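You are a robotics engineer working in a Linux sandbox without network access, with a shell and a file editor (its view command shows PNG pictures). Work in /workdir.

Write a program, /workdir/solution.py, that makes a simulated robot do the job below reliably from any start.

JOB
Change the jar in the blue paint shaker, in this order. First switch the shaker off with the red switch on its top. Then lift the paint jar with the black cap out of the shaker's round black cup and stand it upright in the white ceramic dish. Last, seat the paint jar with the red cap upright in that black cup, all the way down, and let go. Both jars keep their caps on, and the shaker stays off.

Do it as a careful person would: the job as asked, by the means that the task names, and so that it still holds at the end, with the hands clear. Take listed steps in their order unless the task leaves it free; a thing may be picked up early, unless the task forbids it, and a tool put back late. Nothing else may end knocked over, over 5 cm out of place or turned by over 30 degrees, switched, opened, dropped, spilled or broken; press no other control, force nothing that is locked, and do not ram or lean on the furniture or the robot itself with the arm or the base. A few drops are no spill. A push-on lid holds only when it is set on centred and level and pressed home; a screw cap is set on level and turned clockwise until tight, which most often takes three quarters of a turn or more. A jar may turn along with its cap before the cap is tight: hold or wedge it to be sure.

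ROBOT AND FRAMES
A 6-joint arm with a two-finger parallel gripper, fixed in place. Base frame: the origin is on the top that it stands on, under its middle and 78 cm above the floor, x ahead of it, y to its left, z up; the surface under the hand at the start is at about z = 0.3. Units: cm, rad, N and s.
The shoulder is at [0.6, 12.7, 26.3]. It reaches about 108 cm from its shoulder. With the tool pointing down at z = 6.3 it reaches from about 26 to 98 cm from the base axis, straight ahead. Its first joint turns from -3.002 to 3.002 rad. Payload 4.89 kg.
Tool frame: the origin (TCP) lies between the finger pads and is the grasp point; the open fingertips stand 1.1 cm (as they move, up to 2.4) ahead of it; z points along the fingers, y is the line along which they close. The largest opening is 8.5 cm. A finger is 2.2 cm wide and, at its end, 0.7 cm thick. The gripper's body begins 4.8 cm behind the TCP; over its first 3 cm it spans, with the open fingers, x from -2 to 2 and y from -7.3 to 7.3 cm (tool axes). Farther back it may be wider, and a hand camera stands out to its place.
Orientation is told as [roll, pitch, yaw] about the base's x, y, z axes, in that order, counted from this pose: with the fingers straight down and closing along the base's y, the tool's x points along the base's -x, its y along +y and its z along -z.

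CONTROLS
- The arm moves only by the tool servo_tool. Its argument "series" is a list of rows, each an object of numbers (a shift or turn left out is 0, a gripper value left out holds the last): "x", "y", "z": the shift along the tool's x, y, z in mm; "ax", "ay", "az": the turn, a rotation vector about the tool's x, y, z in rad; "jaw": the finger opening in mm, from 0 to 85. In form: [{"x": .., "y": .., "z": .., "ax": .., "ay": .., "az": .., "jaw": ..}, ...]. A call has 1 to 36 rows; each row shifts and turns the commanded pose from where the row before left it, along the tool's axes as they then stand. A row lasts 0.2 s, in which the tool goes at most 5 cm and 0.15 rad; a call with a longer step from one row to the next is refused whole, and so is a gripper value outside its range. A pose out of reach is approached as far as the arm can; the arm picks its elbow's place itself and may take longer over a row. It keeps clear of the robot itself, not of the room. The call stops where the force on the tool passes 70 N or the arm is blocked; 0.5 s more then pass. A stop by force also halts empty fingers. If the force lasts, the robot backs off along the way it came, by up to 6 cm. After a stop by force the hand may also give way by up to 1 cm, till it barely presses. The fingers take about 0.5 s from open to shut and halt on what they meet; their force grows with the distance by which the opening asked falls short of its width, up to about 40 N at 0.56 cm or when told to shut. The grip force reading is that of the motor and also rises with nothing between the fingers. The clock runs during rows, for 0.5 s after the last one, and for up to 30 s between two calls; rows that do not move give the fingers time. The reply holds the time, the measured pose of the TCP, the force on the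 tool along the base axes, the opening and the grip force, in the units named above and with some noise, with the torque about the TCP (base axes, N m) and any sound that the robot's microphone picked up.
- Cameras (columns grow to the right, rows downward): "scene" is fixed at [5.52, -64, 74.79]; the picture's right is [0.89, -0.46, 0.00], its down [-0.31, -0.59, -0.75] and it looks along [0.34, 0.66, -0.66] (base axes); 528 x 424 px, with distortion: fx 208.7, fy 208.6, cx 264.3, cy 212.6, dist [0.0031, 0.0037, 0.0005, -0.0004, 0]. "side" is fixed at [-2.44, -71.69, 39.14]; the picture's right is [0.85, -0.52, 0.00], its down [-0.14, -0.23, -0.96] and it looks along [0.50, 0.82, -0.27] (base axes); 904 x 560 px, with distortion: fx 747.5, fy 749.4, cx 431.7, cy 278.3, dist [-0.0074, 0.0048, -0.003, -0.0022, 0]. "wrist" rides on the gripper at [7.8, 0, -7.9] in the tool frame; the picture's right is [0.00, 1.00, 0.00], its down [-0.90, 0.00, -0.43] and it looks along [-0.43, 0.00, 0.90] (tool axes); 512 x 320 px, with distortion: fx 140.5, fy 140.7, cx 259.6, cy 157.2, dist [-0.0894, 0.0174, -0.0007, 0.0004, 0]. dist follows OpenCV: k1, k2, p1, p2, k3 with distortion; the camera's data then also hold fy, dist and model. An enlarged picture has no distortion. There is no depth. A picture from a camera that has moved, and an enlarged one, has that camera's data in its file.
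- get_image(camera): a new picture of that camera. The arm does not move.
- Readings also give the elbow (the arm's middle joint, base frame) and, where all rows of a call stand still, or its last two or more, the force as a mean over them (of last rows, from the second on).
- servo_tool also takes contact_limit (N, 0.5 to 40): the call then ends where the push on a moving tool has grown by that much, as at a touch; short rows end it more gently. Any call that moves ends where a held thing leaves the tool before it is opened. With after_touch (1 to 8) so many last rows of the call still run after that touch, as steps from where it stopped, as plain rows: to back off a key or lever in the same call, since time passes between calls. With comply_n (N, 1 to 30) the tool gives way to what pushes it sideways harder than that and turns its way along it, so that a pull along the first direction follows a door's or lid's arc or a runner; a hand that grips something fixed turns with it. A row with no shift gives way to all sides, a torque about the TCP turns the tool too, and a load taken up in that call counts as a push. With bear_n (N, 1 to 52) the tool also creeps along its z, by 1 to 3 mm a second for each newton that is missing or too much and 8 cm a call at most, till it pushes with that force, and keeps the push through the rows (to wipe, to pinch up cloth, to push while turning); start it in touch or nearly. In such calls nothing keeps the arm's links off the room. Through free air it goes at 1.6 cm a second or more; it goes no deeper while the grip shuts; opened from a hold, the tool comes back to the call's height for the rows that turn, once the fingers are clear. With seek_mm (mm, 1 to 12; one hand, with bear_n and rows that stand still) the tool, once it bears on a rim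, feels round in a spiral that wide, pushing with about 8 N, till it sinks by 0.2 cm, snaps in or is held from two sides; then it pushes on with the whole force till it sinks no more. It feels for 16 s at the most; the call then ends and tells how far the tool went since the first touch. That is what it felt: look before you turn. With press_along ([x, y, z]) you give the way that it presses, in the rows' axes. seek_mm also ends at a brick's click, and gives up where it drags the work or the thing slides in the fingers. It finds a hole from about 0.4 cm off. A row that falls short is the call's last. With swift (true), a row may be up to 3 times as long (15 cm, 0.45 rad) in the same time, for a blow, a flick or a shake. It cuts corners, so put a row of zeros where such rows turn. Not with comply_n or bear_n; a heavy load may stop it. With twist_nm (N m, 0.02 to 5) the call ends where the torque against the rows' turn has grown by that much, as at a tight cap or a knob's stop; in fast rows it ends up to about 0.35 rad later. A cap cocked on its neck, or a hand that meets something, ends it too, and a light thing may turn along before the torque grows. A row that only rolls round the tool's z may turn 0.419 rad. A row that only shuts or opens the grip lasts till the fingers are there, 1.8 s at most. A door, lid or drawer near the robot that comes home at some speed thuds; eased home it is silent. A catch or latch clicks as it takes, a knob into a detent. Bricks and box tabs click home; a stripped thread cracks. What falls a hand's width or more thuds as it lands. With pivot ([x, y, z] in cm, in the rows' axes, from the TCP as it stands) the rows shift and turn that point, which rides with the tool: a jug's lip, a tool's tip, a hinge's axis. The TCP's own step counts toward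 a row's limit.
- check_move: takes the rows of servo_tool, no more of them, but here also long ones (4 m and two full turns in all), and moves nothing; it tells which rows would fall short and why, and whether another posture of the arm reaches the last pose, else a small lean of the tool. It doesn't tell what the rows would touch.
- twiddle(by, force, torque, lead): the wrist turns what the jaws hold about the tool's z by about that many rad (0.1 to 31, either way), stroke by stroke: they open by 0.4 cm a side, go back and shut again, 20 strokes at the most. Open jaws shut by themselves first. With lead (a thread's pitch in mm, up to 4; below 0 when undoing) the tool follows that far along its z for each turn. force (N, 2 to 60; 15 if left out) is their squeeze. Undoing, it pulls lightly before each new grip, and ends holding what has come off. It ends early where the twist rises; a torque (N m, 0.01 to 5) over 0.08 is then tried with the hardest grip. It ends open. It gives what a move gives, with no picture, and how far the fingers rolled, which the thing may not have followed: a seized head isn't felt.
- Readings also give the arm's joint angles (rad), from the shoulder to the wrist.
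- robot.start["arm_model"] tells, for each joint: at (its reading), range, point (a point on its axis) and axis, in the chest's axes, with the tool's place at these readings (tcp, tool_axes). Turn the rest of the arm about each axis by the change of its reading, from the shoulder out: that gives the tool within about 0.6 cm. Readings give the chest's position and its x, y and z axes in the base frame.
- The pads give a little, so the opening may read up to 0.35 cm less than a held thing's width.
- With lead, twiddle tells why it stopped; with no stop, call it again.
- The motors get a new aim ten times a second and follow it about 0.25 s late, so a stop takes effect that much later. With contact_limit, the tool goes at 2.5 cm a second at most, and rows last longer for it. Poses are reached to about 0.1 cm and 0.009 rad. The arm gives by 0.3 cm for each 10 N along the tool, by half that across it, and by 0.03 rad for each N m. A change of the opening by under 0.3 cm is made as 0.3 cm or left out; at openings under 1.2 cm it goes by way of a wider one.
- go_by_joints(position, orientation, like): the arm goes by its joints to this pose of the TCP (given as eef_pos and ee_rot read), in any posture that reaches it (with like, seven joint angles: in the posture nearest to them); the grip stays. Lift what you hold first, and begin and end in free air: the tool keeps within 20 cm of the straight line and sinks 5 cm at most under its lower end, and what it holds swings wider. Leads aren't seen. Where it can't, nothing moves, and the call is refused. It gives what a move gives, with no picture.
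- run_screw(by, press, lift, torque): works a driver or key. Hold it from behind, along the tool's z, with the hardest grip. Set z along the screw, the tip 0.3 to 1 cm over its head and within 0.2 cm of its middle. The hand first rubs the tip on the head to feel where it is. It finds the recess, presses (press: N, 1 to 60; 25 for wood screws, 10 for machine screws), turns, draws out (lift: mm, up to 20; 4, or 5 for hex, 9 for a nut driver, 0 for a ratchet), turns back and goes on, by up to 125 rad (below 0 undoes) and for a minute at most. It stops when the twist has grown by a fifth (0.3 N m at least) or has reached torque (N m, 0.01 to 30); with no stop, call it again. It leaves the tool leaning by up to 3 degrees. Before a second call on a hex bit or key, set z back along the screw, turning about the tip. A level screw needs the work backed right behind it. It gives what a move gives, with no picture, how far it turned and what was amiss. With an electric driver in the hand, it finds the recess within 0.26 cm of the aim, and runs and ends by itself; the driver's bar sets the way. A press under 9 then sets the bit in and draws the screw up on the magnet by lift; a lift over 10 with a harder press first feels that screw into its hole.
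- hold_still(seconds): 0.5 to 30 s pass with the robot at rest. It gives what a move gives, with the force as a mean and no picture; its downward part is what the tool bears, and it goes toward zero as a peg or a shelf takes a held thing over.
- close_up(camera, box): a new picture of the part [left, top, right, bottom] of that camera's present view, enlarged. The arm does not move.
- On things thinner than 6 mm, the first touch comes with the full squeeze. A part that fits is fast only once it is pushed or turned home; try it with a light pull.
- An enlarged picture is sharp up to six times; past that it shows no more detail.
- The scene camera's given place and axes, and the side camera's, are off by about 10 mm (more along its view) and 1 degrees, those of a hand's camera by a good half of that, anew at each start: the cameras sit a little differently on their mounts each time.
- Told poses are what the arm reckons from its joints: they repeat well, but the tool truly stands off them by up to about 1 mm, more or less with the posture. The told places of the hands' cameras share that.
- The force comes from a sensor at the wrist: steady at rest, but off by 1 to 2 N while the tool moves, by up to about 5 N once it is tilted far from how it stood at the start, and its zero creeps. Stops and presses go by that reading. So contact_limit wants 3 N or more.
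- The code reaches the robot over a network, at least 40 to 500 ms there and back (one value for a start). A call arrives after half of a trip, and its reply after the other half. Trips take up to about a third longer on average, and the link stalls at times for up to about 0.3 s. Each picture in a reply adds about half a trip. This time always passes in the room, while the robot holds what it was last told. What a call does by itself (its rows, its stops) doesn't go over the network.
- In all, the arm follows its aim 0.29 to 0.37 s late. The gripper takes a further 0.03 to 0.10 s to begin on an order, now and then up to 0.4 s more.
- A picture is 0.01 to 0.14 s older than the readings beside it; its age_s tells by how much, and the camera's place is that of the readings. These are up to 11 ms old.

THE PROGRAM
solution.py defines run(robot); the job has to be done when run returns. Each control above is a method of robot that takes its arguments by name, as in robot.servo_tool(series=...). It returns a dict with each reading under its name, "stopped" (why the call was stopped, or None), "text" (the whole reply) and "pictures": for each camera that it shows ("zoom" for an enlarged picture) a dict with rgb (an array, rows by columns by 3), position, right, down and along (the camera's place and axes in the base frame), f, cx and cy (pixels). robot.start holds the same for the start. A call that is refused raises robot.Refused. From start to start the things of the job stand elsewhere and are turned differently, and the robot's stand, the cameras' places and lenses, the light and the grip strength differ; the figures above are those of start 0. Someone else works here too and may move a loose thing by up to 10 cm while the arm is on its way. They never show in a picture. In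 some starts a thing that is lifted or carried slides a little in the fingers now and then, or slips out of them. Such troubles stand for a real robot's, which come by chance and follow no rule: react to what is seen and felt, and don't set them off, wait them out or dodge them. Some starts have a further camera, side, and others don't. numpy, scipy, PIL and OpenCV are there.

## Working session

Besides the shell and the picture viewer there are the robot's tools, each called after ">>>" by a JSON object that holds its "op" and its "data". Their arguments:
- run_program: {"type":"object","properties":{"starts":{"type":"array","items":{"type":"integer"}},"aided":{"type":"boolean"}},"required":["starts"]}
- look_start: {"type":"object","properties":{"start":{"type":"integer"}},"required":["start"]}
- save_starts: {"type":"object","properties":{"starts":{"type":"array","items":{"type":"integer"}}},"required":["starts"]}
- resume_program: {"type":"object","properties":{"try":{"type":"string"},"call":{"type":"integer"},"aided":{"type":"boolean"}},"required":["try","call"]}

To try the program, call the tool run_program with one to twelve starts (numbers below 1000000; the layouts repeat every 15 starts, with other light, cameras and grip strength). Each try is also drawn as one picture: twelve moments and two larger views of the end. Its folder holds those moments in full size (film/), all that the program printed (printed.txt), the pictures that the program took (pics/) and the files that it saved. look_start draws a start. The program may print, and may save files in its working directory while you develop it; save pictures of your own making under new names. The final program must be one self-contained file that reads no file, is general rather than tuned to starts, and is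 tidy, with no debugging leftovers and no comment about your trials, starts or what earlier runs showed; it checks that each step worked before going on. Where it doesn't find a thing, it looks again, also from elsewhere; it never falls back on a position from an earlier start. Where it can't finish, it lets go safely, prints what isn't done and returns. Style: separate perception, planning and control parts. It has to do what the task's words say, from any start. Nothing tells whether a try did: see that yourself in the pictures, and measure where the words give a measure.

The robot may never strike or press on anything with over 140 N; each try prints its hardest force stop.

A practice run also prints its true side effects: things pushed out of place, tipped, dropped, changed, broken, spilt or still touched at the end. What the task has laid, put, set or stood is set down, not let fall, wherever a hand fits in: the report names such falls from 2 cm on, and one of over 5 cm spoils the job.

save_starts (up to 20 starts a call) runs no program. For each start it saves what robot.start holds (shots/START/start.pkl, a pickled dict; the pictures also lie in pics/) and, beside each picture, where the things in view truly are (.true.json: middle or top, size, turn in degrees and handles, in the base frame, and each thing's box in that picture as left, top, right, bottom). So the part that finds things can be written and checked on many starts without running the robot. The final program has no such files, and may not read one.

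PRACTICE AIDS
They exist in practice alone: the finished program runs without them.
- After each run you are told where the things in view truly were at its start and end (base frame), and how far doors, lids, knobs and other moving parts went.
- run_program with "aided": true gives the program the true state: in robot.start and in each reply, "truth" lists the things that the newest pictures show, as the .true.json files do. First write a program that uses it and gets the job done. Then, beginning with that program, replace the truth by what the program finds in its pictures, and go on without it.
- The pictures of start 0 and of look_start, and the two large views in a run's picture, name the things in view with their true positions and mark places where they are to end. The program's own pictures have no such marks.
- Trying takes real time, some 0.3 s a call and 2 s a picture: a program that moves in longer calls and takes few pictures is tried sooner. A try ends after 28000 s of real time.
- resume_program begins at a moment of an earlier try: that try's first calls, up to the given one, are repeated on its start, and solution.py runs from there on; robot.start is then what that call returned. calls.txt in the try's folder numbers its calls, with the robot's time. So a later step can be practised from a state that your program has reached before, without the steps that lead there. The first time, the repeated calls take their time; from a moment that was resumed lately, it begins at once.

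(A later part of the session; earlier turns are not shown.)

>>> {"op": "run_program", "data": {"starts": [108,109,110,111,112,113,114,115,116,117,118,119]}}

```text
start 108: the program ran to its end; ended at 173 s after 101 calls; force stops 0; side effects: none; picture: runs/032_start108/film.png
truly, at the start (base frame, cm): paint shaker switch middle [74.0, 17.9, 5.1], turned to 14.0 degrees (shut -14.0, open 14.0); black paint jar middle [76.0, 23.3, 7.8], turned -26.0 degrees; thinner dish middle [47.3, -36.5, 1.2], turned 153.0 degrees; red paint jar middle [53.7, -15.5, 2.5], turned -45.0 degrees; shaker well top [75.9, 23.2, 5.6], turned -24.0 degrees; thinner bottle cap middle [45.7, 62.7, 15.3], turned -37.0 degrees; cement jar cap middle [53.4, 54.9, 11.3], turned -54.0 degrees; magnifier head middle [13.0, 29.7, 47.4], turned to -0.0 degrees (shut -15.0, open 60.0); thinner bottle middle [45.7, 62.7, 10.9], turned -37.0 degrees; silver paint jar cap middle [43.7, 55.0, 5.6], turned -53.0 degrees; cement jar middle [53.4, 54.9, 8.9], turned -54.0 degrees; white paint jar cap middle [53.1, 45.6, 5.6], turned -39.0 degrees; silver paint jar middle [43.7, 55.0, 3.6], turned -53.0 degrees; white paint jar middle [53.1, 45.6, 3.6], turned -39.0 degrees; yellow paint jar cap middle [57.8, 41.0, 5.6], turned -32.0 degrees; paint rack middle [51.2, 51.9, 3.5], turned -45.0 degrees
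truly, at the end (base frame, cm): paint shaker switch middle [74.0, 17.9, 5.1], turned to -14.0 degrees (shut -14.0, open 14.0); black paint jar middle [47.1, -36.3, 2.6], turned -95.0 degrees; thinner dish middle [47.3, -36.5, 1.2], turned 153.0 degrees; red paint jar middle [75.8, 23.7, 7.8], turned 112.0 degrees; shaker well top [75.7, 23.7, 5.6], turned 82.0 degrees; red paint jar cap middle [75.8, 23.7, 9.8], turned 112.0 degrees; shaker cup middle [75.7, 23.7, 6.1], turned to 119646.6 degrees (shut 0.0, open 360.0); paint shaker middle [74.5, 22.2, 2.4], turned -45.0 degrees; bench lamp plug middle [90.0, 22.2, 15.0], turned -45.0 degrees; paint shaker plug middle [73.0, 39.1, 15.0], turned -45.0 degrees; paint shaker cord middle [72.2, 35.9, 3.7]; model ladder middle [70.2, 14.4, 0.5], turned -44.0 degrees; bench lamp cord middle [89.6, 18.9, 3.6]; boom middle [65.7, 10.7, 4.9], turned to 0.0 degrees (shut 0.0, open 45.0); boom extension middle [62.6, 13.8, 5.0], slid to 0.0 (shut 0.0, open 15.0); model ladder middle [69.0, 12.5, 0.5], turned -43.0 degrees
truly, parts that move: paint shaker switch turns from -14 (shut) to 14 (open) degrees: 14 at the start, -14 to 14 on the way, -14 at the end; magnifier head turns from -15 (shut) to 60 (open) degrees: -0 at the start, -0 to -0 on the way, -0 at the end; rear left wheel turns from 0 (shut) to 360 (open) degrees: -0 at the start, -0 to -0 on the way, -0 at the end; shaker cup turns from 0 (shut) to 360 (open) degrees: 97997.4 at the start, 97997.4 to 119647 on the way, 119647 at the end; boom turns from 0 (shut) to 45 (open) degrees: 0 at the start, 0 to 0 on the way, 0 at the end; boom extension slides from 0 (shut) to 150 (open) mm: 0 at the start, 0 to 0 on the way, 0 at the end
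Done.

start 109: the program ran to its end; ended at 126 s after 93 calls; force stops 0; side effects: none; picture: runs/032_start109/film.png
truly, at the start (base frame, cm): paint shaker switch middle [74.0, 17.9, 5.1], turned to 14.0 degrees (shut -14.0, open 14.0); black paint jar middle [75.4, 23.4, 7.8], turned 156.0 degrees; thinner dish middle [43.0, -31.0, 1.2], turned 99.0 degrees; red paint jar middle [53.7, -15.6, 2.5], turned -45.0 degrees; shaker well top [75.4, 23.4, 5.6], turned 158.0 degrees; red paint jar cap middle [53.7, -15.6, 4.5], turned -45.0 degrees; wax tin middle [59.0, -30.1, 0.8], turned -45.0 degrees; rear left wheel middle [41.2, -4.7, 2.5], turned to -0.0 degrees (shut 0.0, open 360.0); mixing cup middle [73.5, -28.3, 2.1], turned -45.0 degrees; cocktail stick middle [54.7, -2.2, 0.4], turned -45.0 degrees; rinsing jar middle [75.0, -12.7, 4.3], turned -45.0 degrees; cement brush middle [71.1, -43.6, 0.3], turned -47.0 degrees; wide paint brush middle [73.7, -41.1, 0.4], turned -41.0 degrees; fine paint brush middle [75.9, -38.8, 0.3], turned -44.0 degrees; mixing cup middle [80.3, -31.5, 2.1], turned -45.0 degrees; dusting brush middle [70.1, -47.9, 0.5], turned -44.0 degrees
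truly, at the end (base frame, cm): paint shaker switch middle [74.0, 17.9, 5.1], turned to -14.0 degrees (shut -14.0, open 14.0); black paint jar middle [42.7, -30.7, 2.6], turned 11.0 degrees; thinner dish middle [43.0, -31.0, 1.2], turned 99.0 degrees; red paint jar middle [75.3, 23.3, 7.8], turned 112.0 degrees; shaker well top [75.4, 23.3, 5.6], turned -171.0 degrees; red paint jar cap middle [75.3, 23.3, 9.8], turned 112.0 degrees; shaker cup middle [75.4, 23.3, 6.1], turned to 81233.6 degrees (shut 0.0, open 360.0); paint shaker middle [74.5, 22.2, 2.4], turned -45.0 degrees; bench lamp plug middle [90.0, 22.1, 15.0], turned -45.0 degrees; paint shaker plug middle [73.1, 39.1, 15.0], turned -45.0 degrees; paint shaker cord middle [72.2, 35.9, 3.7]; model ladder middle [70.2, 14.4, 0.5], turned -44.0 degrees; bench lamp cord middle [89.6, 18.9, 3.6]; boom middle [65.7, 10.7, 4.9], turned to 0.0 degrees (shut 0.0, open 45.0); boom extension middle [62.6, 13.8, 5.0], slid to 0.0 (shut 0.0, open 15.0); model ladder middle [69.0, 12.4, 0.5], turned -43.0 degrees
truly, parts that move: paint shaker switch turns from -14 (shut) to 14 (open) degrees: 14 at the start, -14 to 14 on the way, -14 at the end; rear left wheel turns from 0 (shut) to 360 (open) degrees: -0 at the start, -0 to -0 on the way, -0 at the end; shaker cup turns from 0 (shut) to 360 (open) degrees: 63437.4 at the start, 63437.4 to 81233.6 on the way, 81233.6 at the end; boom turns from 0 (shut) to 45 (open) degrees: 0 at the start, 0 to 0 on the way, 0 at the end; boom extension slides from 0 (shut) to 150 (open) mm: 0 at the start, 0 to 0 on the way, 0 at the end
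Done.

start 110: the program ran to its end; ended at 179 s after 107 calls; force stops 0; side effects: none; picture: runs/032_start110/film.png
truly, at the start (base frame, cm): paint shaker switch middle [74.0, 17.9, 5.1], turned to 14.0 degrees (shut -14.0, open 14.0); black paint jar middle [75.6, 23.6, 7.8], turned 100.0 degrees; thinner dish middle [36.6, -44.0, 1.2], turned -97.0 degrees; red paint jar middle [53.7, -15.6, 2.5], turned -45.0 degrees; shaker well top [75.6, 23.6, 5.6], turned 102.0 degrees; magnifier head middle [13.0, 29.7, 47.4], turned to -0.0 degrees (shut -15.0, open 60.0); thinner bottle cap middle [45.7, 62.6, 15.3], turned -37.0 degrees; cement jar cap middle [53.5, 54.9, 11.3], turned -54.0 degrees; truck cab middle [21.8, 18.7, 6.1], turned -44.0 degrees; silver paint jar cap middle [43.8, 54.9, 5.6], turned -53.0 degrees; mirror head middle [29.4, 30.6, 0.5], turned -45.0 degrees; tub lid middle [24.3, 39.1, 0.7], turned -45.0 degrees; white paint jar cap middle [53.1, 45.6, 5.6], turned -39.0 degrees; thinner bottle middle [45.7, 62.6, 10.9], turned -37.0 degrees; chrome bumper middle [42.8, 28.1, 1.7], turned 48.0 degrees; boom rest middle [27.2, 13.6, 7.5], turned -44.0 degrees
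truly, at the end (base frame, cm): paint shaker switch middle [74.0, 17.9, 5.1], turned to -14.0 degrees (shut -14.0, open 14.0); black paint jar middle [36.3, -43.7, 2.6], turned 112.0 degrees; thinner dish middle [36.6, -44.0, 1.2], turned -97.0 degrees; red paint jar middle [75.7, 23.1, 7.8], turned 113.0 degrees; shaker well top [75.8, 23.1, 5.6], turned -63.0 degrees; red paint jar cap middle [75.7, 23.1, 9.8], turned 113.0 degrees; shaker cup middle [75.8, 23.1, 6.1], turned to 157302.0 degrees (shut 0.0, open 360.0); paint shaker middle [74.5, 22.2, 2.4], turned -45.0 degrees; bench lamp plug middle [90.0, 22.1, 15.0], turned -45.0 degrees; paint shaker plug middle [73.1, 39.1, 15.0], turned -45.0 degrees; model ladder middle [70.2, 14.4, 0.5], turned -44.0 degrees; paint shaker cord middle [72.2, 35.9, 3.7]; bench lamp cord middle [89.6, 18.9, 3.6]; boom middle [65.7, 10.7, 4.9], turned to 0.0 degrees (shut 0.0, open 45.0); boom extension middle [62.6, 13.8, 5.0], slid to 0.0 (shut 0.0, open 15.0); model ladder middle [69.0, 12.4, 0.5], turned -43.0 degrees
truly, parts that move: paint shaker switch turns from -14 (shut) to 14 (open) degrees: 14 at the start, -14 to 14 on the way, -14 at the end; magnifier head turns from -15 (shut) to 60 (open) degrees: -0 at the start, -0 to -0 on the way, -0 at the end; rear left wheel turns from 0 (shut) to 360 (open) degrees: -0 at the start, -0 to -0 on the way, -0 at the end; boom turns from 0 (shut) to 45 (open) degrees: 0 at the start, 0 to 0 on the way, 0 at the end; boom extension slides from 0 (shut) to 150 (open) mm: 0 at the start, 0 to 0 on the way, 0 at the end; shaker cup turns from 0 (shut) to 360 (open) degrees: 140081 at the start, 140081 to 157302 on the way, 157302 at the end; top drawer unit drawer slides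 from 0 (shut) to 455 (open) mm: 0 at the start, 0 to 0 on the way, 0 at the end
Done.

start 111: the program ran to its end; ended at 147 s after 99 calls; force stops 0; side effects: none; picture: runs/032_start111/film.png
truly, at the start (base frame, cm): paint shaker switch middle [74.0, 17.9, 5.1], turned to 14.0 degrees (shut -14.0, open 14.0); black paint jar middle [75.8, 23.6, 7.8], turned 50.0 degrees; thinner dish middle [23.0, -28.9, 1.2], turned 52.0 degrees; red paint jar middle [53.7, -15.6, 2.5], turned -45.0 degrees; shaker well top [75.8, 23.6, 5.6], turned 52.0 degrees; boom rest middle [27.2, 13.6, 7.5], turned -44.0 degrees; model fire truck middle [34.6, 6.4, 4.4], turned -44.0 degrees; truck cab middle [21.8, 18.7, 6.1], turned -44.0 degrees; chrome bumper middle [42.8, 28.1, 1.7], turned 48.0 degrees; paper towel middle [41.5, 26.8, 0.3], its own corners [[24.7, 28.4, 0.3], [44.3, 10.3, 0.7], [58.7, 24.8, 0.3], [38.6, 43.5, 0.3]], 100% lying open; boom extension middle [62.6, 13.8, 5.0], slid to 0.0 (shut 0.0, open 15.0); wooden block middle [58.7, 17.7, 2.3], turned -45.0 degrees; paper towel middle [42.2, 28.9, 0.4], its own corners [[25.8, 31.9, 0.4], [43.8, 11.7, 0.4], [58.9, 25.6, 0.4], [39.8, 46.5, 0.3]], 100% lying open; rear left wheel middle [41.2, -4.7, 2.5], turned to -0.0 degrees (shut 0.0, open 360.0); front left wheel middle [20.6, 14.1, 2.5], turned to -0.0 degrees (shut 0.0, open 360.0); magnifier head middle [13.0, 29.7, 47.4], turned to -0.0 degrees (shut -15.0, open 60.0)
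truly, at the end (base frame, cm): paint shaker switch middle [74.0, 17.9, 5.1], turned to -14.0 degrees (shut -14.0, open 14.0); black paint jar middle [23.3, -28.9, 2.6], turned 72.0 degrees; thinner dish middle [23.0, -28.9, 1.2], turned 52.0 degrees; red paint jar middle [76.0, 23.3, 7.8], turned 112.0 degrees; shaker well top [76.0, 23.4, 5.6], turned 9.0 degrees; red paint jar cap middle [76.0, 23.3, 9.8], turned 112.0 degrees; shaker cup middle [76.0, 23.4, 6.1], turned to 92933.7 degrees (shut 0.0, open 360.0); paint shaker middle [74.5, 22.2, 2.4], turned -45.0 degrees; bench lamp plug middle [90.0, 22.1, 15.0], turned -45.0 degrees; paint shaker plug middle [73.1, 39.1, 15.0], turned -45.0 degrees; paint shaker cord middle [72.2, 35.9, 3.7]; model ladder middle [70.2, 14.4, 0.5], turned -44.0 degrees; bench lamp cord middle [89.6, 18.9, 3.6]; boom middle [65.7, 10.7, 4.9], turned to 0.0 degrees (shut 0.0, open 45.0); boom extension middle [62.6, 13.8, 5.0], slid to 0.0 (shut 0.0, open 15.0); model ladder middle [69.0, 12.4, 0.5], turned -43.0 degrees
truly, parts that move: paint shaker switch turns from -14 (shut) to 14 (open) degrees: 14 at the start, -14 to 14 on the way, -14 at the end; boom extension slides from 0 (shut) to 150 (open) mm: 0 at the start, 0 to 0 on the way, 0 at the end; rear left wheel turns from 0 (shut) to 360 (open) degrees: -0 at the start, -0 to -0 on the way, -0 at the end; front left wheel turns from 0 (shut) to 360 (open) degrees: -0 at the start, -0 to -0 on the way, -0 at the end; magnifier head turns from -15 (shut) to 60 (open) degrees: -0 at the start, -0 to -0 on the way, -0 at the end; shaker cup turns from 0 (shut) to 360 (open) degrees: 74633.4 at the start, 74633.4 to 92933.7 on the way, 92933.7 at the end; boom turns from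 0 (shut) to 45 (open) degrees: 0 at the start, 0 to 0 on the way, 0 at the end
Done.

start 112: the program ran to its end; ended at 154 s after 102 calls; force stops 0; side effects: none; picture: runs/032_start112/film.png
truly, at the start (base frame, cm): paint shaker switch middle [70.5, 21.4, 5.1], turned to 14.0 degrees (shut -14.0, open 14.0); black paint jar middle [71.9, 26.6, 7.8], turned -135.0 degrees; thinner dish middle [20.2, -27.8, 1.2], turned 127.0 degrees; red paint jar middle [50.2, -12.0, 2.5], turned -45.0 degrees; shaker well top [71.9, 26.6, 5.6], turned -133.0 degrees; magnifier head middle [9.4, 33.2, 47.4], turned to -0.0 degrees (shut -15.0, open 60.0); truck cab middle [18.3, 22.2, 6.1], turned -44.0 degrees; mirror head middle [25.8, 34.1, 0.5], turned -45.0 degrees; tub lid middle [20.7, 42.7, 0.7], turned -45.0 degrees; boom rest middle [23.7, 17.1, 7.5], turned -44.0 degrees; chrome bumper middle [39.3, 31.6, 1.7], turned 48.0 degrees; paper towel middle [38.6, 32.5, 0.4], its own corners [[22.3, 35.4, 0.4], [40.3, 15.3, 0.4], [55.4, 29.1, 0.4], [36.2, 50.0, 0.3]], 100% lying open; thinner bottle cap middle [42.1, 66.2, 15.3], turned -37.0 degrees; paper towel middle [38.0, 30.4, 0.3], its own corners [[21.2, 32.0, 0.3], [40.8, 13.8, 0.7], [55.1, 28.3, 0.3], [35.0, 47.1, 0.3]], 100% lying open; silver paint jar cap middle [40.2, 58.5, 5.6], turned -53.0 degrees; ladder bracket middle [34.2, 23.8, 0.5], turned 174.0 degrees
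truly, at the end (base frame, cm): paint shaker switch middle [70.5, 21.4, 5.1], turned to -14.0 degrees (shut -14.0, open 14.0); black paint jar middle [20.3, -27.8, 2.6], turned 97.0 degrees; thinner dish middle [20.2, -27.8, 1.2], turned 127.0 degrees; red paint jar middle [72.4, 26.9, 7.8], turned 62.0 degrees; shaker well top [72.4, 26.9, 5.6], turned 9.0 degrees; red paint jar cap middle [72.4, 26.9, 9.8], turned 62.0 degrees; shaker cup middle [72.4, 26.9, 6.1], turned to 104814.1 degrees (shut 0.0, open 360.0); paint shaker middle [71.0, 25.7, 2.4], turned -45.0 degrees; bench lamp plug middle [86.5, 25.7, 15.0], turned -45.0 degrees; paint shaker plug middle [69.5, 42.6, 15.0], turned -45.0 degrees; model ladder middle [66.7, 17.9, 0.5], turned -44.0 degrees; paint shaker cord middle [68.7, 39.4, 3.7]; bench lamp cord middle [86.1, 22.4, 3.6]; boom middle [62.2, 14.2, 4.9], turned to 0.0 degrees (shut 0.0, open 45.0); boom extension middle [59.1, 17.3, 5.0], slid to 0.0 (shut 0.0, open 15.0); model ladder middle [65.5, 16.0, 0.5], turned -43.0 degrees
truly, parts that move: paint shaker switch turns from -14 (shut) to 14 (open) degrees: 14 at the start, -14 to 14 on the way, -14 at the end; magnifier head turns from -15 (shut) to 60 (open) degrees: -0 at the start, -0 to -0 on the way, -0 at the end; rear left wheel turns from 0 (shut) to 360 (open) degrees: -0 at the start, -0 to -0 on the way, -0 at the end; shaker cup turns from 0 (shut) to 360 (open) degrees: 86027.4 at the start, 86027.4 to 104814 on the way, 104814 at the end; boom turns from 0 (shut) to 45 (open) degrees: 0 at the start, 0 to 0 on the way, 0 at the end; boom extension slides from 0 (shut) to 150 (open) mm: 0 at the start, 0 to 0 on the way, 0 at the end
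Done.

start 113: the program ran to its end; ended at 137 s after 95 calls; force stops 0; side effects: none; picture: runs/032_start113/film.png
truly, at the start (base frame, cm): paint shaker switch middle [74.0, 17.9, 5.1], turned to 14.0 degrees (shut -14.0, open 14.0); black paint jar middle [76.0, 23.2, 7.8], turned -26.0 degrees; thinner dish middle [30.1, -33.4, 1.2], turned 98.0 degrees; red paint jar middle [53.7, -15.6, 2.5], turned -45.0 degrees; shaker well top [75.9, 23.2, 5.6], turned -24.0 degrees; boom middle [65.7, 10.7, 4.9], turned to 0.0 degrees (shut 0.0, open 45.0); boom extension middle [62.6, 13.8, 5.0], slid to 0.0 (shut 0.0, open 15.0); boom turntable middle [73.2, 3.2, 3.0], turned -45.0 degrees; pin drill middle [59.7, 4.8, 0.7], turned -45.0 degrees; wooden stand middle [73.2, 3.2, 1.4], turned -45.0 degrees; red paint jar cap middle [53.7, -15.6, 4.5], turned -45.0 degrees; cocktail stick middle [54.7, -2.2, 0.4], turned -45.0 degrees; stirring stick middle [83.7, -2.4, 6.8], turned -41.0 degrees; rinsing jar middle [75.0, -12.7, 4.3], turned -45.0 degrees; stirring stick middle [84.6, -3.0, 6.6], turned -45.0 degrees; putty stick middle [50.3, 2.9, 0.5], turned -45.0 degrees
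truly, at the end (base frame, cm): paint shaker switch middle [74.0, 17.9, 5.1], turned to -14.0 degrees (shut -14.0, open 14.0); black paint jar middle [29.8, -33.2, 2.6], turned 132.0 degrees; thinner dish middle [30.1, -33.4, 1.2], turned 98.0 degrees; red paint jar middle [75.9, 23.2, 7.8], turned 112.0 degrees; shaker well top [75.9, 23.2, 5.6], turned -28.0 degrees; red paint jar cap middle [75.9, 23.2, 9.8], turned 112.0 degrees; shaker cup middle [75.9, 23.2, 6.1], turned to 92177.3 degrees (shut 0.0, open 360.0); paint shaker middle [74.5, 22.2, 2.4], turned -45.0 degrees; bench lamp plug middle [90.0, 22.1, 15.0], turned -45.0 degrees; paint shaker plug middle [73.1, 39.1, 15.0], turned -45.0 degrees; paint shaker cord middle [72.2, 35.9, 3.7]; model ladder middle [70.2, 14.4, 0.5], turned -44.0 degrees; bench lamp cord middle [89.6, 18.9, 3.6]; boom middle [65.7, 10.7, 4.9], turned to 0.0 degrees (shut 0.0, open 45.0); boom extension middle [62.6, 13.8, 5.0], slid to 0.0 (shut 0.0, open 15.0); model ladder middle [69.0, 12.4, 0.5], turned -43.0 degrees
truly, parts that move: paint shaker switch turns from -14 (shut) to 14 (open) degrees: 14 at the start, -14 to 14 on the way, -14 at the end; boom turns from 0 (shut) to 45 (open) degrees: 0 at the start, 0 to 0 on the way, 0 at the end; boom extension slides from 0 (shut) to 150 (open) mm: 0 at the start, 0 to 0 on the way, 0 at the end; rear left wheel turns from 0 (shut) to 360 (open) degrees: -0 at the start, -0 to -0 on the way, -0 at the end; shaker cup turns from 0 (shut) to 360 (open) degrees: 74381.4 at the start, 74381.4 to 92177.5 on the way, 92177.3 at the end
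Done.

start 114: the program ran to its end; ended at 149 s after 99 calls; force stops 0; side effects: none; picture: runs/032_start114/film.png
truly, at the start (base frame, cm): paint shaker switch middle [74.0, 17.9, 5.1], turned to 14.0 degrees (shut -14.0, open 14.0); black paint jar middle [75.8, 23.6, 7.8], turned 50.0 degrees; thinner dish middle [38.3, -44.3, 1.2], turned 115.0 degrees; red paint jar middle [53.7, -15.6, 2.5], turned -45.0 degrees; shaker well top [75.8, 23.6, 5.6], turned 52.0 degrees; magnifier head middle [13.0, 29.7, 47.4], turned to -0.0 degrees (shut -15.0, open 60.0); boom rest middle [27.2, 13.6, 7.5], turned -44.0 degrees; truck cab middle [21.8, 18.7, 6.1], turned -44.0 degrees; chrome bumper middle [42.8, 28.1, 1.7], turned 48.0 degrees; paper towel middle [41.5, 26.8, 0.3], its own corners [[24.7, 28.4, 0.3], [44.3, 10.3, 0.7], [58.7, 24.8, 0.3], [38.6, 43.5, 0.3]], 100% lying open; paper towel middle [42.2, 28.9, 0.4], its own corners [[25.8, 31.9, 0.4], [43.8, 11.7, 0.4], [58.9, 25.6, 0.4], [39.8, 46.5, 0.3]], 100% lying open; ladder bracket middle [37.8, 20.3, 0.5], turned 174.0 degrees; headlight bezel middle [46.2, 21.1, 0.6], turned -30.0 degrees; ladder bracket middle [40.5, 17.8, 0.5], turned -53.0 degrees; model fire truck middle [34.6, 6.4, 4.4], turned -44.0 degrees; ladder bracket middle [42.3, 16.2, 0.5], turned 108.0 degrees
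truly, at the end (base frame, cm): paint shaker switch middle [74.0, 17.9, 5.1], turned to -14.0 degrees (shut -14.0, open 14.0); black paint jar middle [38.1, -44.1, 2.6], turned 178.0 degrees; thinner dish middle [38.3, -44.3, 1.2], turned 115.0 degrees; red paint jar middle [76.0, 23.3, 7.8], turned 112.0 degrees; shaker well top [76.0, 23.4, 5.6], turned 8.0 degrees; red paint jar cap middle [76.0, 23.3, 9.8], turned 112.0 degrees; shaker cup middle [76.0, 23.4, 6.1], turned to 99413.4 degrees (shut 0.0, open 360.0); paint shaker middle [74.5, 22.2, 2.4], turned -45.0 degrees; bench lamp plug middle [90.0, 22.1, 15.0], turned -45.0 degrees; paint shaker plug middle [73.1, 39.1, 15.0], turned -45.0 degrees; paint shaker cord middle [72.2, 35.9, 3.7]; model ladder middle [70.2, 14.4, 0.5], turned -44.0 degrees; bench lamp cord middle [89.6, 18.9, 3.6]; boom middle [65.7, 10.7, 4.9], turned to 0.0 degrees (shut 0.0, open 45.0); boom extension middle [62.6, 13.8, 5.0], slid to 0.0 (shut 0.0, open 15.0); model ladder middle [69.0, 12.4, 0.5], turned -43.0 degrees
truly, parts that move: paint shaker switch turns from -14 (shut) to 14 (open) degrees: 14 at the start, -14 to 14 on the way, -14 at the end; magnifier head turns from -15 (shut) to 60 (open) degrees: -0 at the start, -0 to -0 on the way, -0 at the end; rear left wheel turns from 0 (shut) to 360 (open) degrees: -0 at the start, -0 to -0 on the way, -0 at the end; shaker cup turns from 0 (shut) to 360 (open) degrees: 80663.4 at the start, 80663.4 to 99413.4 on the way, 99413.4 at the end; boom turns from 0 (shut) to 45 (open) degrees: 0 at the start, 0 to 0 on the way, 0 at the end; boom extension slides from 0 (shut) to 150 (open) mm: 0 at the start, 0 to 0 on the way, 0 at the end; top drawer unit drawer slides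 from 0 (shut) to 455 (open) mm: 0 at the start, 0 to 0 on the way, 0 at the end
Done.

start 115: the program ran to its end; ended at 157 s after 107 calls; force stops 0; side effects: none; picture: runs/032_start115/film.png
truly, at the start (base frame, cm): paint shaker switch middle [40.3, -65.0, 5.1], turned to 14.0 degrees (shut -14.0, open 14.0); black paint jar middle [43.1, -70.3, 7.8], turned -71.0 degrees; thinner dish middle [48.9, 1.9, 1.2], turned 20.0 degrees; red paint jar middle [31.0, -27.0, 2.5], turned 180.0 degrees; shaker well top [43.1, -70.3, 5.6], turned -69.0 degrees; styrene strip middle [4.9, -70.6, 23.2], turned 179.0 degrees; top left parts cabinet drawer middle [3.1, -71.7, 24.8], slid to 0.0 (shut 0.0, open 12.5); styrene strip middle [1.3, -70.6, 23.2], turned -178.0 degrees; styrene rod middle [-4.8, -70.7, 23.5], turned 179.0 degrees; top second parts cabinet drawer middle [-6.6, -71.7, 24.8], slid to 0.0 (shut 0.0, open 12.5); second left parts cabinet drawer middle [3.1, -71.7, 17.5], slid to 0.0 (shut 0.0, open 12.5); styrene strip middle [4.9, -70.6, 15.9], turned 179.0 degrees; styrene rod middle [-8.4, -70.6, 23.5], turned -178.0 degrees; styrene strip middle [1.3, -70.6, 15.9], turned -178.0 degrees; second second parts cabinet drawer middle [-6.6, -71.7, 17.5], slid to 0.0 (shut 0.0, open 12.5); stirring stick middle [16.8, -57.5, 6.8], turned 176.0 degrees
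truly, at the end (base frame, cm): paint shaker switch middle [40.3, -65.0, 5.1], turned to -14.0 degrees (shut -14.0, open 14.0); black paint jar middle [48.7, 1.9, 2.6], turned 167.0 degrees; thinner dish middle [48.9, 1.9, 1.2], turned 20.0 degrees; red paint jar middle [43.0, -69.6, 7.8], turned 95.0 degrees; shaker well top [43.0, -69.7, 5.6], turned 90.0 degrees; red paint jar cap middle [43.0, -69.6, 9.8], turned 95.0 degrees; shaker cup middle [43.0, -69.7, 6.1], turned to 101429.9 degrees (shut 0.0, open 360.0); paint shaker middle [43.0, -68.4, 2.4], turned -180.0 degrees; bench lamp plug middle [32.0, -79.3, 15.0], turned 180.0 degrees; paint shaker plug middle [56.0, -79.3, 15.0], turned 180.0 degrees; model ladder middle [40.5, -59.8, 0.5], turned -179.0 degrees; paint shaker cord middle [54.3, -76.4, 3.7]; boom middle [41.1, -54.0, 4.9], turned to 0.0 degrees (shut 0.0, open 45.0); boom extension middle [45.5, -54.0, 5.0], slid to 0.0 (shut 0.0, open 15.0); bench lamp cord middle [30.0, -76.7, 3.6]; model ladder middle [40.0, -57.6, 0.5], turned -178.0 degrees
truly, parts that move: paint shaker switch turns from -14 (shut) to 14 (open) degrees: 14 at the start, -14 to 14 on the way, -14 at the end; top left parts cabinet drawer slides from 0 (shut) to 125 (open) mm: 0 at the start, 0 to 0 on the way, 0 at the end; top second parts cabinet drawer slides from 0 (shut) to 125 (open) mm: 0 at the start, 0 to 0 on the way, 0 at the end; second left parts cabinet drawer slides from 0 (shut) to 125 (open) mm: 0 at the start, 0 to 0 on the way, 0 at the end; second second parts cabinet drawer slides from 0 (shut) to 125 (open) mm: 0 at the start, 0 to 0 on the way, 0 at the end; rear left wheel turns from 0 (shut) to 360 (open) degrees: -0 at the start, -0 to -0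 on the way, -0 at the end; rear right wheel turns from 0 (shut) to 360 (open) degrees: -0 at the start, -0 to -0 on the way, -0 at the end; front left wheel turns from 0 (shut) to 360 (open) degrees: -0 at the start, -0 to -0 on the way, -0 at the end
Done.

start 116: the program ran to its end; ended at 183 s after 114 calls; force stops 0; side effects: none; picture: runs/032_start116/film.png
truly, at the start (base frame, cm): paint shaker switch middle [74.0, 17.9, 5.1], turned to 14.0 degrees (shut -14.0, open 14.0); black paint jar middle [75.9, 23.2, 7.8], turned -41.0 degrees; thinner dish middle [24.5, -22.9, 1.2], turned -128.0 degrees; red paint jar middle [53.7, -15.6, 2.5], turned -45.0 degrees; shaker well top [75.9, 23.1, 5.6], turned -39.0 degrees; red paint jar cap middle [53.7, -15.6, 4.5], turned -45.0 degrees; cocktail stick middle [54.7, -2.2, 0.4], turned -45.0 degrees; rear right wheel middle [46.0, 0.3, 2.5], turned to -0.0 degrees (shut 0.0, open 360.0); boom middle [65.7, 10.7, 4.9], turned to 0.0 degrees (shut 0.0, open 45.0); pin drill middle [59.7, 4.8, 0.7], turned -45.0 degrees; putty stick middle [50.3, 2.9, 0.5], turned -45.0 degrees; rear left wheel middle [41.2, -4.7, 2.5], turned to -0.0 degrees (shut 0.0, open 360.0); rinsing jar middle [75.0, -12.7, 4.3], turned -45.0 degrees; boom turntable middle [73.2, 3.2, 3.0], turned -45.0 degrees; boom extension middle [62.6, 13.8, 5.0], slid to 0.0 (shut 0.0, open 15.0); wooden stand middle [73.2, 3.2, 1.4], turned -45.0 degrees
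truly, at the end (base frame, cm): paint shaker switch middle [74.0, 17.9, 5.1], turned to -14.0 degrees (shut -14.0, open 14.0); black paint jar middle [24.7, -22.9, 2.6], turned 171.0 degrees; thinner dish middle [24.5, -22.9, 1.2], turned -128.0 degrees; red paint jar middle [75.5, 23.6, 7.8], turned 112.0 degrees; shaker well top [75.5, 23.6, 5.6], turned 118.0 degrees; red paint jar cap middle [75.5, 23.6, 9.8], turned 112.0 degrees; shaker cup middle [75.5, 23.6, 6.1], turned to 125082.8 degrees (shut 0.0, open 360.0); paint shaker middle [74.5, 22.2, 2.4], turned -45.0 degrees; bench lamp plug middle [90.0, 22.1, 15.0], turned -45.0 degrees; paint shaker plug middle [73.1, 39.1, 15.0], turned -45.0 degrees; paint shaker cord middle [72.2, 35.9, 3.7]; model ladder middle [70.2, 14.4, 0.5], turned -44.0 degrees; bench lamp cord middle [89.6, 18.9, 3.6]; boom middle [65.7, 10.7, 4.9], turned to 0.0 degrees (shut 0.0, open 45.0); boom extension middle [62.6, 13.8, 5.0], slid to 0.0 (shut 0.0, open 15.0); model ladder middle [69.0, 12.4, 0.5], turned -43.0 degrees
truly, parts that move: paint shaker switch turns from -14 (shut) to 14 (open) degrees: 14 at the start, -14 to 14 on the way, -14 at the end; rear right wheel turns from 0 (shut) to 360 (open) degrees: -0 at the start, -0 to -0 on the way, -0 at the end; boom turns from 0 (shut) to 45 (open) degrees: 0 at the start, 0 to 0 on the way, 0 at the end; rear left wheel turns from 0 (shut) to 360 (open) degrees: -0 at the start, -0 to -0 on the way, -0 at the end; boom extension slides from 0 (shut) to 150 (open) mm: 0 at the start, 0 to 0 on the way, 0 at the end; shaker cup turns from 0 (shut) to 360 (open) degrees: 105215 at the start, 105215 to 125083 on the way, 125083 at the end; front left wheel turns from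 0 (shut) to 360 (open) degrees: -0 at the start, -0 to -0 on the way, -0 at the end
Done.

start 117: the program ran to its end; ended at 164 s after 100 calls; force stops 0; side effects: none; picture: runs/032_start117/film.png
truly, at the start (base frame, cm): paint shaker switch middle [74.0, 17.9, 5.1], turned to 14.0 degrees (shut -14.0, open 14.0); black paint jar middle [75.4, 23.5, 7.8], turned 138.0 degrees; thinner dish middle [21.2, -29.5, 1.2], turned 75.0 degrees; red paint jar middle [53.7, -15.5, 2.5], turned -45.0 degrees; shaker well top [75.4, 23.6, 5.6], turned 141.0 degrees; red paint jar cap middle [53.7, -15.5, 4.5], turned -45.0 degrees; wax tin middle [59.1, -30.0, 0.8], turned -45.0 degrees; mixing cup middle [73.6, -28.3, 2.1], turned -45.0 degrees; rinsing jar middle [75.0, -12.7, 4.3], turned -45.0 degrees; mixing cup middle [80.3, -31.4, 2.1], turned -45.0 degrees; rear left wheel middle [41.2, -4.7, 2.5], turned to -0.0 degrees (shut 0.0, open 360.0); fine paint brush middle [75.9, -38.8, 0.3], turned -44.0 degrees; wide paint brush middle [73.7, -41.1, 0.4], turned -41.0 degrees; cement brush middle [71.2, -43.5, 0.3], turned -47.0 degrees; stirring stick middle [83.7, -2.3, 6.8], turned -41.0 degrees; stirring stick middle [85.3, -4.0, 6.8], turned -49.0 degrees
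truly, at the end (base frame, cm): paint shaker switch middle [74.0, 17.9, 5.1], turned to -14.0 degrees (shut -14.0, open 14.0); black paint jar middle [21.3, -29.6, 2.6], turned 29.0 degrees; thinner dish middle [21.2, -29.5, 1.2], turned 75.0 degrees; red paint jar middle [76.0, 23.5, 7.8], turned 112.0 degrees; shaker well top [76.0, 23.3, 5.6], turned -11.0 degrees; red paint jar cap middle [76.0, 23.5, 9.8], turned 112.0 degrees; shaker cup middle [76.0, 23.3, 6.1], turned to 101913.7 degrees (shut 0.0, open 360.0); paint shaker middle [74.5, 22.3, 2.4], turned -45.0 degrees; bench lamp plug middle [90.0, 22.2, 15.0], turned -45.0 degrees; paint shaker plug middle [73.0, 39.1, 15.0], turned -45.0 degrees; paint shaker cord middle [72.2, 35.9, 3.7]; model ladder middle [70.2, 14.4, 0.5], turned -44.0 degrees; bench lamp cord middle [89.6, 18.9, 3.6]; boom middle [65.7, 10.7, 4.9], turned to 0.0 degrees (shut 0.0, open 45.0); boom extension middle [62.6, 13.8, 5.0], slid to 0.0 (shut 0.0, open 15.0); model ladder middle [69.0, 12.5, 0.5], turned -43.0 degrees
truly, parts that move: paint shaker switch turns from -14 (shut) to 14 (open) degrees: 14 at the start, -14 to 14 on the way, -14 at the end; rear left wheel turns from 0 (shut) to 360 (open) degrees: -0 at the start, -0 to -0 on the way, -0 at the end; shaker cup turns from 0 (shut) to 360 (open) degrees: 82265.4 at the start, 82265.4 to 101914 on the way, 101914 at the end; boom turns from 0 (shut) to 45 (open) degrees: 0 at the start, 0 to 0 on the way, 0 at the end; boom extension slides from 0 (shut) to 150 (open) mm: 0 at the start, 0 to 0 on the way, 0 at the end; front left wheel turns from 0 (shut) to 360 (open) degrees: -0 at the start, -0 to -0 on the way, -0 at the end
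Done.

start 118: the program ran to its end; ended at 151 s after 98 calls; force stops 0; side effects: none; picture: runs/032_start118/film.png
truly, at the start (base frame, cm): paint shaker switch middle [74.0, 17.9, 5.1], turned to 14.0 degrees (shut -14.0, open 14.0); black paint jar middle [75.3, 23.5, 7.8], turned 156.0 degrees; thinner dish middle [48.5, -42.4, 1.2], turned 125.0 degrees; red paint jar middle [53.7, -15.5, 2.5], turned -45.0 degrees; shaker well top [75.4, 23.5, 5.6], turned 158.0 degrees; red paint jar cap middle [53.7, -15.5, 4.5], turned -45.0 degrees; wax tin middle [59.1, -30.0, 0.8], turned -45.0 degrees; mixing cup middle [73.6, -28.3, 2.1], turned -45.0 degrees; rinsing jar middle [75.0, -12.7, 4.3], turned -45.0 degrees; mixing cup middle [80.3, -31.4, 2.1], turned -45.0 degrees; fine paint brush middle [75.9, -38.8, 0.3], turned -44.0 degrees; wide paint brush middle [73.7, -41.1, 0.4], turned -41.0 degrees; cement brush middle [71.2, -43.5, 0.3], turned -47.0 degrees; rear left wheel middle [41.2, -4.7, 2.5], turned to -0.0 degrees (shut 0.0, open 360.0); stirring stick middle [83.7, -2.3, 6.8], turned -41.0 degrees; stirring stick middle [85.3, -4.0, 6.8], turned -49.0 degrees
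truly, at the end (base frame, cm): paint shaker switch middle [74.0, 17.9, 5.1], turned to -14.0 degrees (shut -14.0, open 14.0); black paint jar middle [48.1, -42.0, 2.6], turned 80.0 degrees; thinner dish middle [48.5, -42.4, 1.2], turned 125.0 degrees; red paint jar middle [75.7, 23.0, 7.8], turned 122.0 degrees; shaker well top [75.6, 23.1, 5.6], turned -97.0 degrees; red paint jar cap middle [75.7, 23.0, 9.8], turned 122.0 degrees; shaker cup middle [75.6, 23.1, 6.1], turned to 94987.9 degrees (shut 0.0, open 360.0); paint shaker middle [74.5, 22.2, 2.4], turned -45.0 degrees; bench lamp plug middle [90.0, 22.2, 15.0], turned -45.0 degrees; paint shaker plug middle [73.0, 39.1, 15.0], turned -45.0 degrees; model ladder middle [70.2, 14.4, 0.5], turned -44.0 degrees; paint shaker cord middle [72.2, 35.9, 3.7]; bench lamp cord middle [89.6, 18.9, 3.6]; boom middle [65.7, 10.7, 4.9], turned to 0.0 degrees (shut 0.0, open 45.0); boom extension middle [62.6, 13.8, 5.0], slid to 0.0 (shut 0.0, open 15.0); model ladder middle [69.0, 12.5, 0.5], turned -43.0 degrees
truly, parts that move: paint shaker switch turns from -14 (shut) to 14 (open) degrees: 14 at the start, -14 to 14 on the way, -14 at the end; rear left wheel turns from 0 (shut) to 360 (open) degrees: -0 at the start, -0 to -0 on the way, -0 at the end; shaker cup turns from 0 (shut) to 360 (open) degrees: 74993.4 at the start, 74993.4 to 94988 on the way, 94987.9 at the end; boom turns from 0 (shut) to 45 (open) degrees: 0 at the start, 0 to 0 on the way, 0 at the end; boom extension slides from 0 (shut) to 150 (open) mm: 0 at the start, 0 to 0 on the way, 0 at the end; top drawer unit drawer slides from 0 (shut) to 455 (open) mm: 0 at the start, 0 to 0 on the way, 0 at the end
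Done.

start 119: the program ran to its end; ended at 135 s after 102 calls; force stops 0; side effects: none; picture: runs/032_start119/film.png
truly, at the start (base frame, cm): paint shaker switch middle [40.3, -65.0, 5.1], turned to 14.0 degrees (shut -14.0, open 14.0); black paint jar middle [43.2, -69.8, 7.8], turned 36.0 degrees; thinner dish middle [39.5, 5.1, 1.2], turned -3.0 degrees; red paint jar middle [31.0, -27.0, 2.5], turned 180.0 degrees; shaker well top [43.2, -69.8, 5.6], turned 39.0 degrees; styrene strip middle [1.3, -70.6, 23.2], turned -178.0 degrees; top left parts cabinet drawer middle [3.1, -71.7, 24.8], slid to 0.0 (shut 0.0, open 12.5); styrene strip middle [4.9, -70.6, 23.2], turned 179.0 degrees; styrene rod middle [-4.8, -70.7, 23.5], turned 179.0 degrees; top second parts cabinet drawer middle [-6.6, -71.7, 24.8], slid to 0.0 (shut 0.0, open 12.5); styrene rod middle [-8.4, -70.6, 23.5], turned -178.0 degrees; second left parts cabinet drawer middle [3.1, -71.7, 17.5], slid to 0.0 (shut 0.0, open 12.5); styrene strip middle [1.3, -70.6, 15.9], turned -178.0 degrees; styrene strip middle [4.9, -70.6, 15.9], turned 179.0 degrees; second second parts cabinet drawer middle [-6.6, -71.7, 17.5], slid to 0.0 (shut 0.0, open 12.5); top third parts cabinet drawer middle [-16.3, -71.7, 24.8], slid to 0.0 (shut 0.0, open 12.5)
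truly, at the end (base frame, cm): paint shaker switch middle [40.3, -65.0, 5.1], turned to -14.0 degrees (shut -14.0, open 14.0); black paint jar middle [39.6, 4.9, 2.6], turned 8.0 degrees; thinner dish middle [39.5, 5.1, 1.2], turned -3.0 degrees; red paint jar middle [42.7, -70.0, 7.8], turned 95.0 degrees; shaker well top [42.7, -70.1, 5.6], turned -161.0 degrees; red paint jar cap middle [42.7, -70.0, 9.8], turned 95.0 degrees; shaker cup middle [42.7, -70.1, 6.1], turned to 91819.2 degrees (shut 0.0, open 360.0); paint shaker middle [43.0, -68.4, 2.4], turned -180.0 degrees; bench lamp plug middle [32.0, -79.3, 15.0], turned 180.0 degrees; paint shaker plug middle [56.0, -79.3, 15.0], turned 180.0 degrees; paint shaker cord middle [54.3, -76.4, 3.7]; model ladder middle [40.5, -59.8, 0.5], turned -179.0 degrees; bench lamp cord middle [30.0, -76.7, 3.6]; boom middle [41.1, -54.0, 4.9], turned to 0.0 degrees (shut 0.0, open 45.0); boom extension middle [45.5, -54.0, 5.0], slid to 0.0 (shut 0.0, open 15.0); model ladder middle [40.0, -57.6, 0.5], turned -178.0 degrees
truly, parts that move: paint shaker switch turns from -14 (shut) to 14 (open) degrees: 14 at the start, -14 to 14 on the way, -14 at the end; top left parts cabinet drawer slides from 0 (shut) to 125 (open) mm: 0 at the start, 0 to 0 on the way, 0 at the end; top second parts cabinet drawer slides from 0 (shut) to 125 (open) mm: 0 at the start, 0 to 0 on the way, 0 at the end; second left parts cabinet drawer slides from 0 (shut) to 125 (open) mm: 0 at the start, 0 to 0 on the way, 0 at the end; second second parts cabinet drawer slides from 0 (shut) to 125 (open) mm: 0 at the start, 0 to 0 on the way, 0 at the end; top third parts cabinet drawer slides from 0 (shut) to 125 (open) mm: 0 at the start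, 0 to 0 on the way, 0 at the end; rear left wheel turns from 0 (shut) to 360 (open) degrees: -0 at the start, -0 to -0 on the way, -0 at the end; front left wheel turns from 0 (shut) to 360 (open) degrees: -0 at the start, -0 to -0 on the way, -0 at the end
Done.
```

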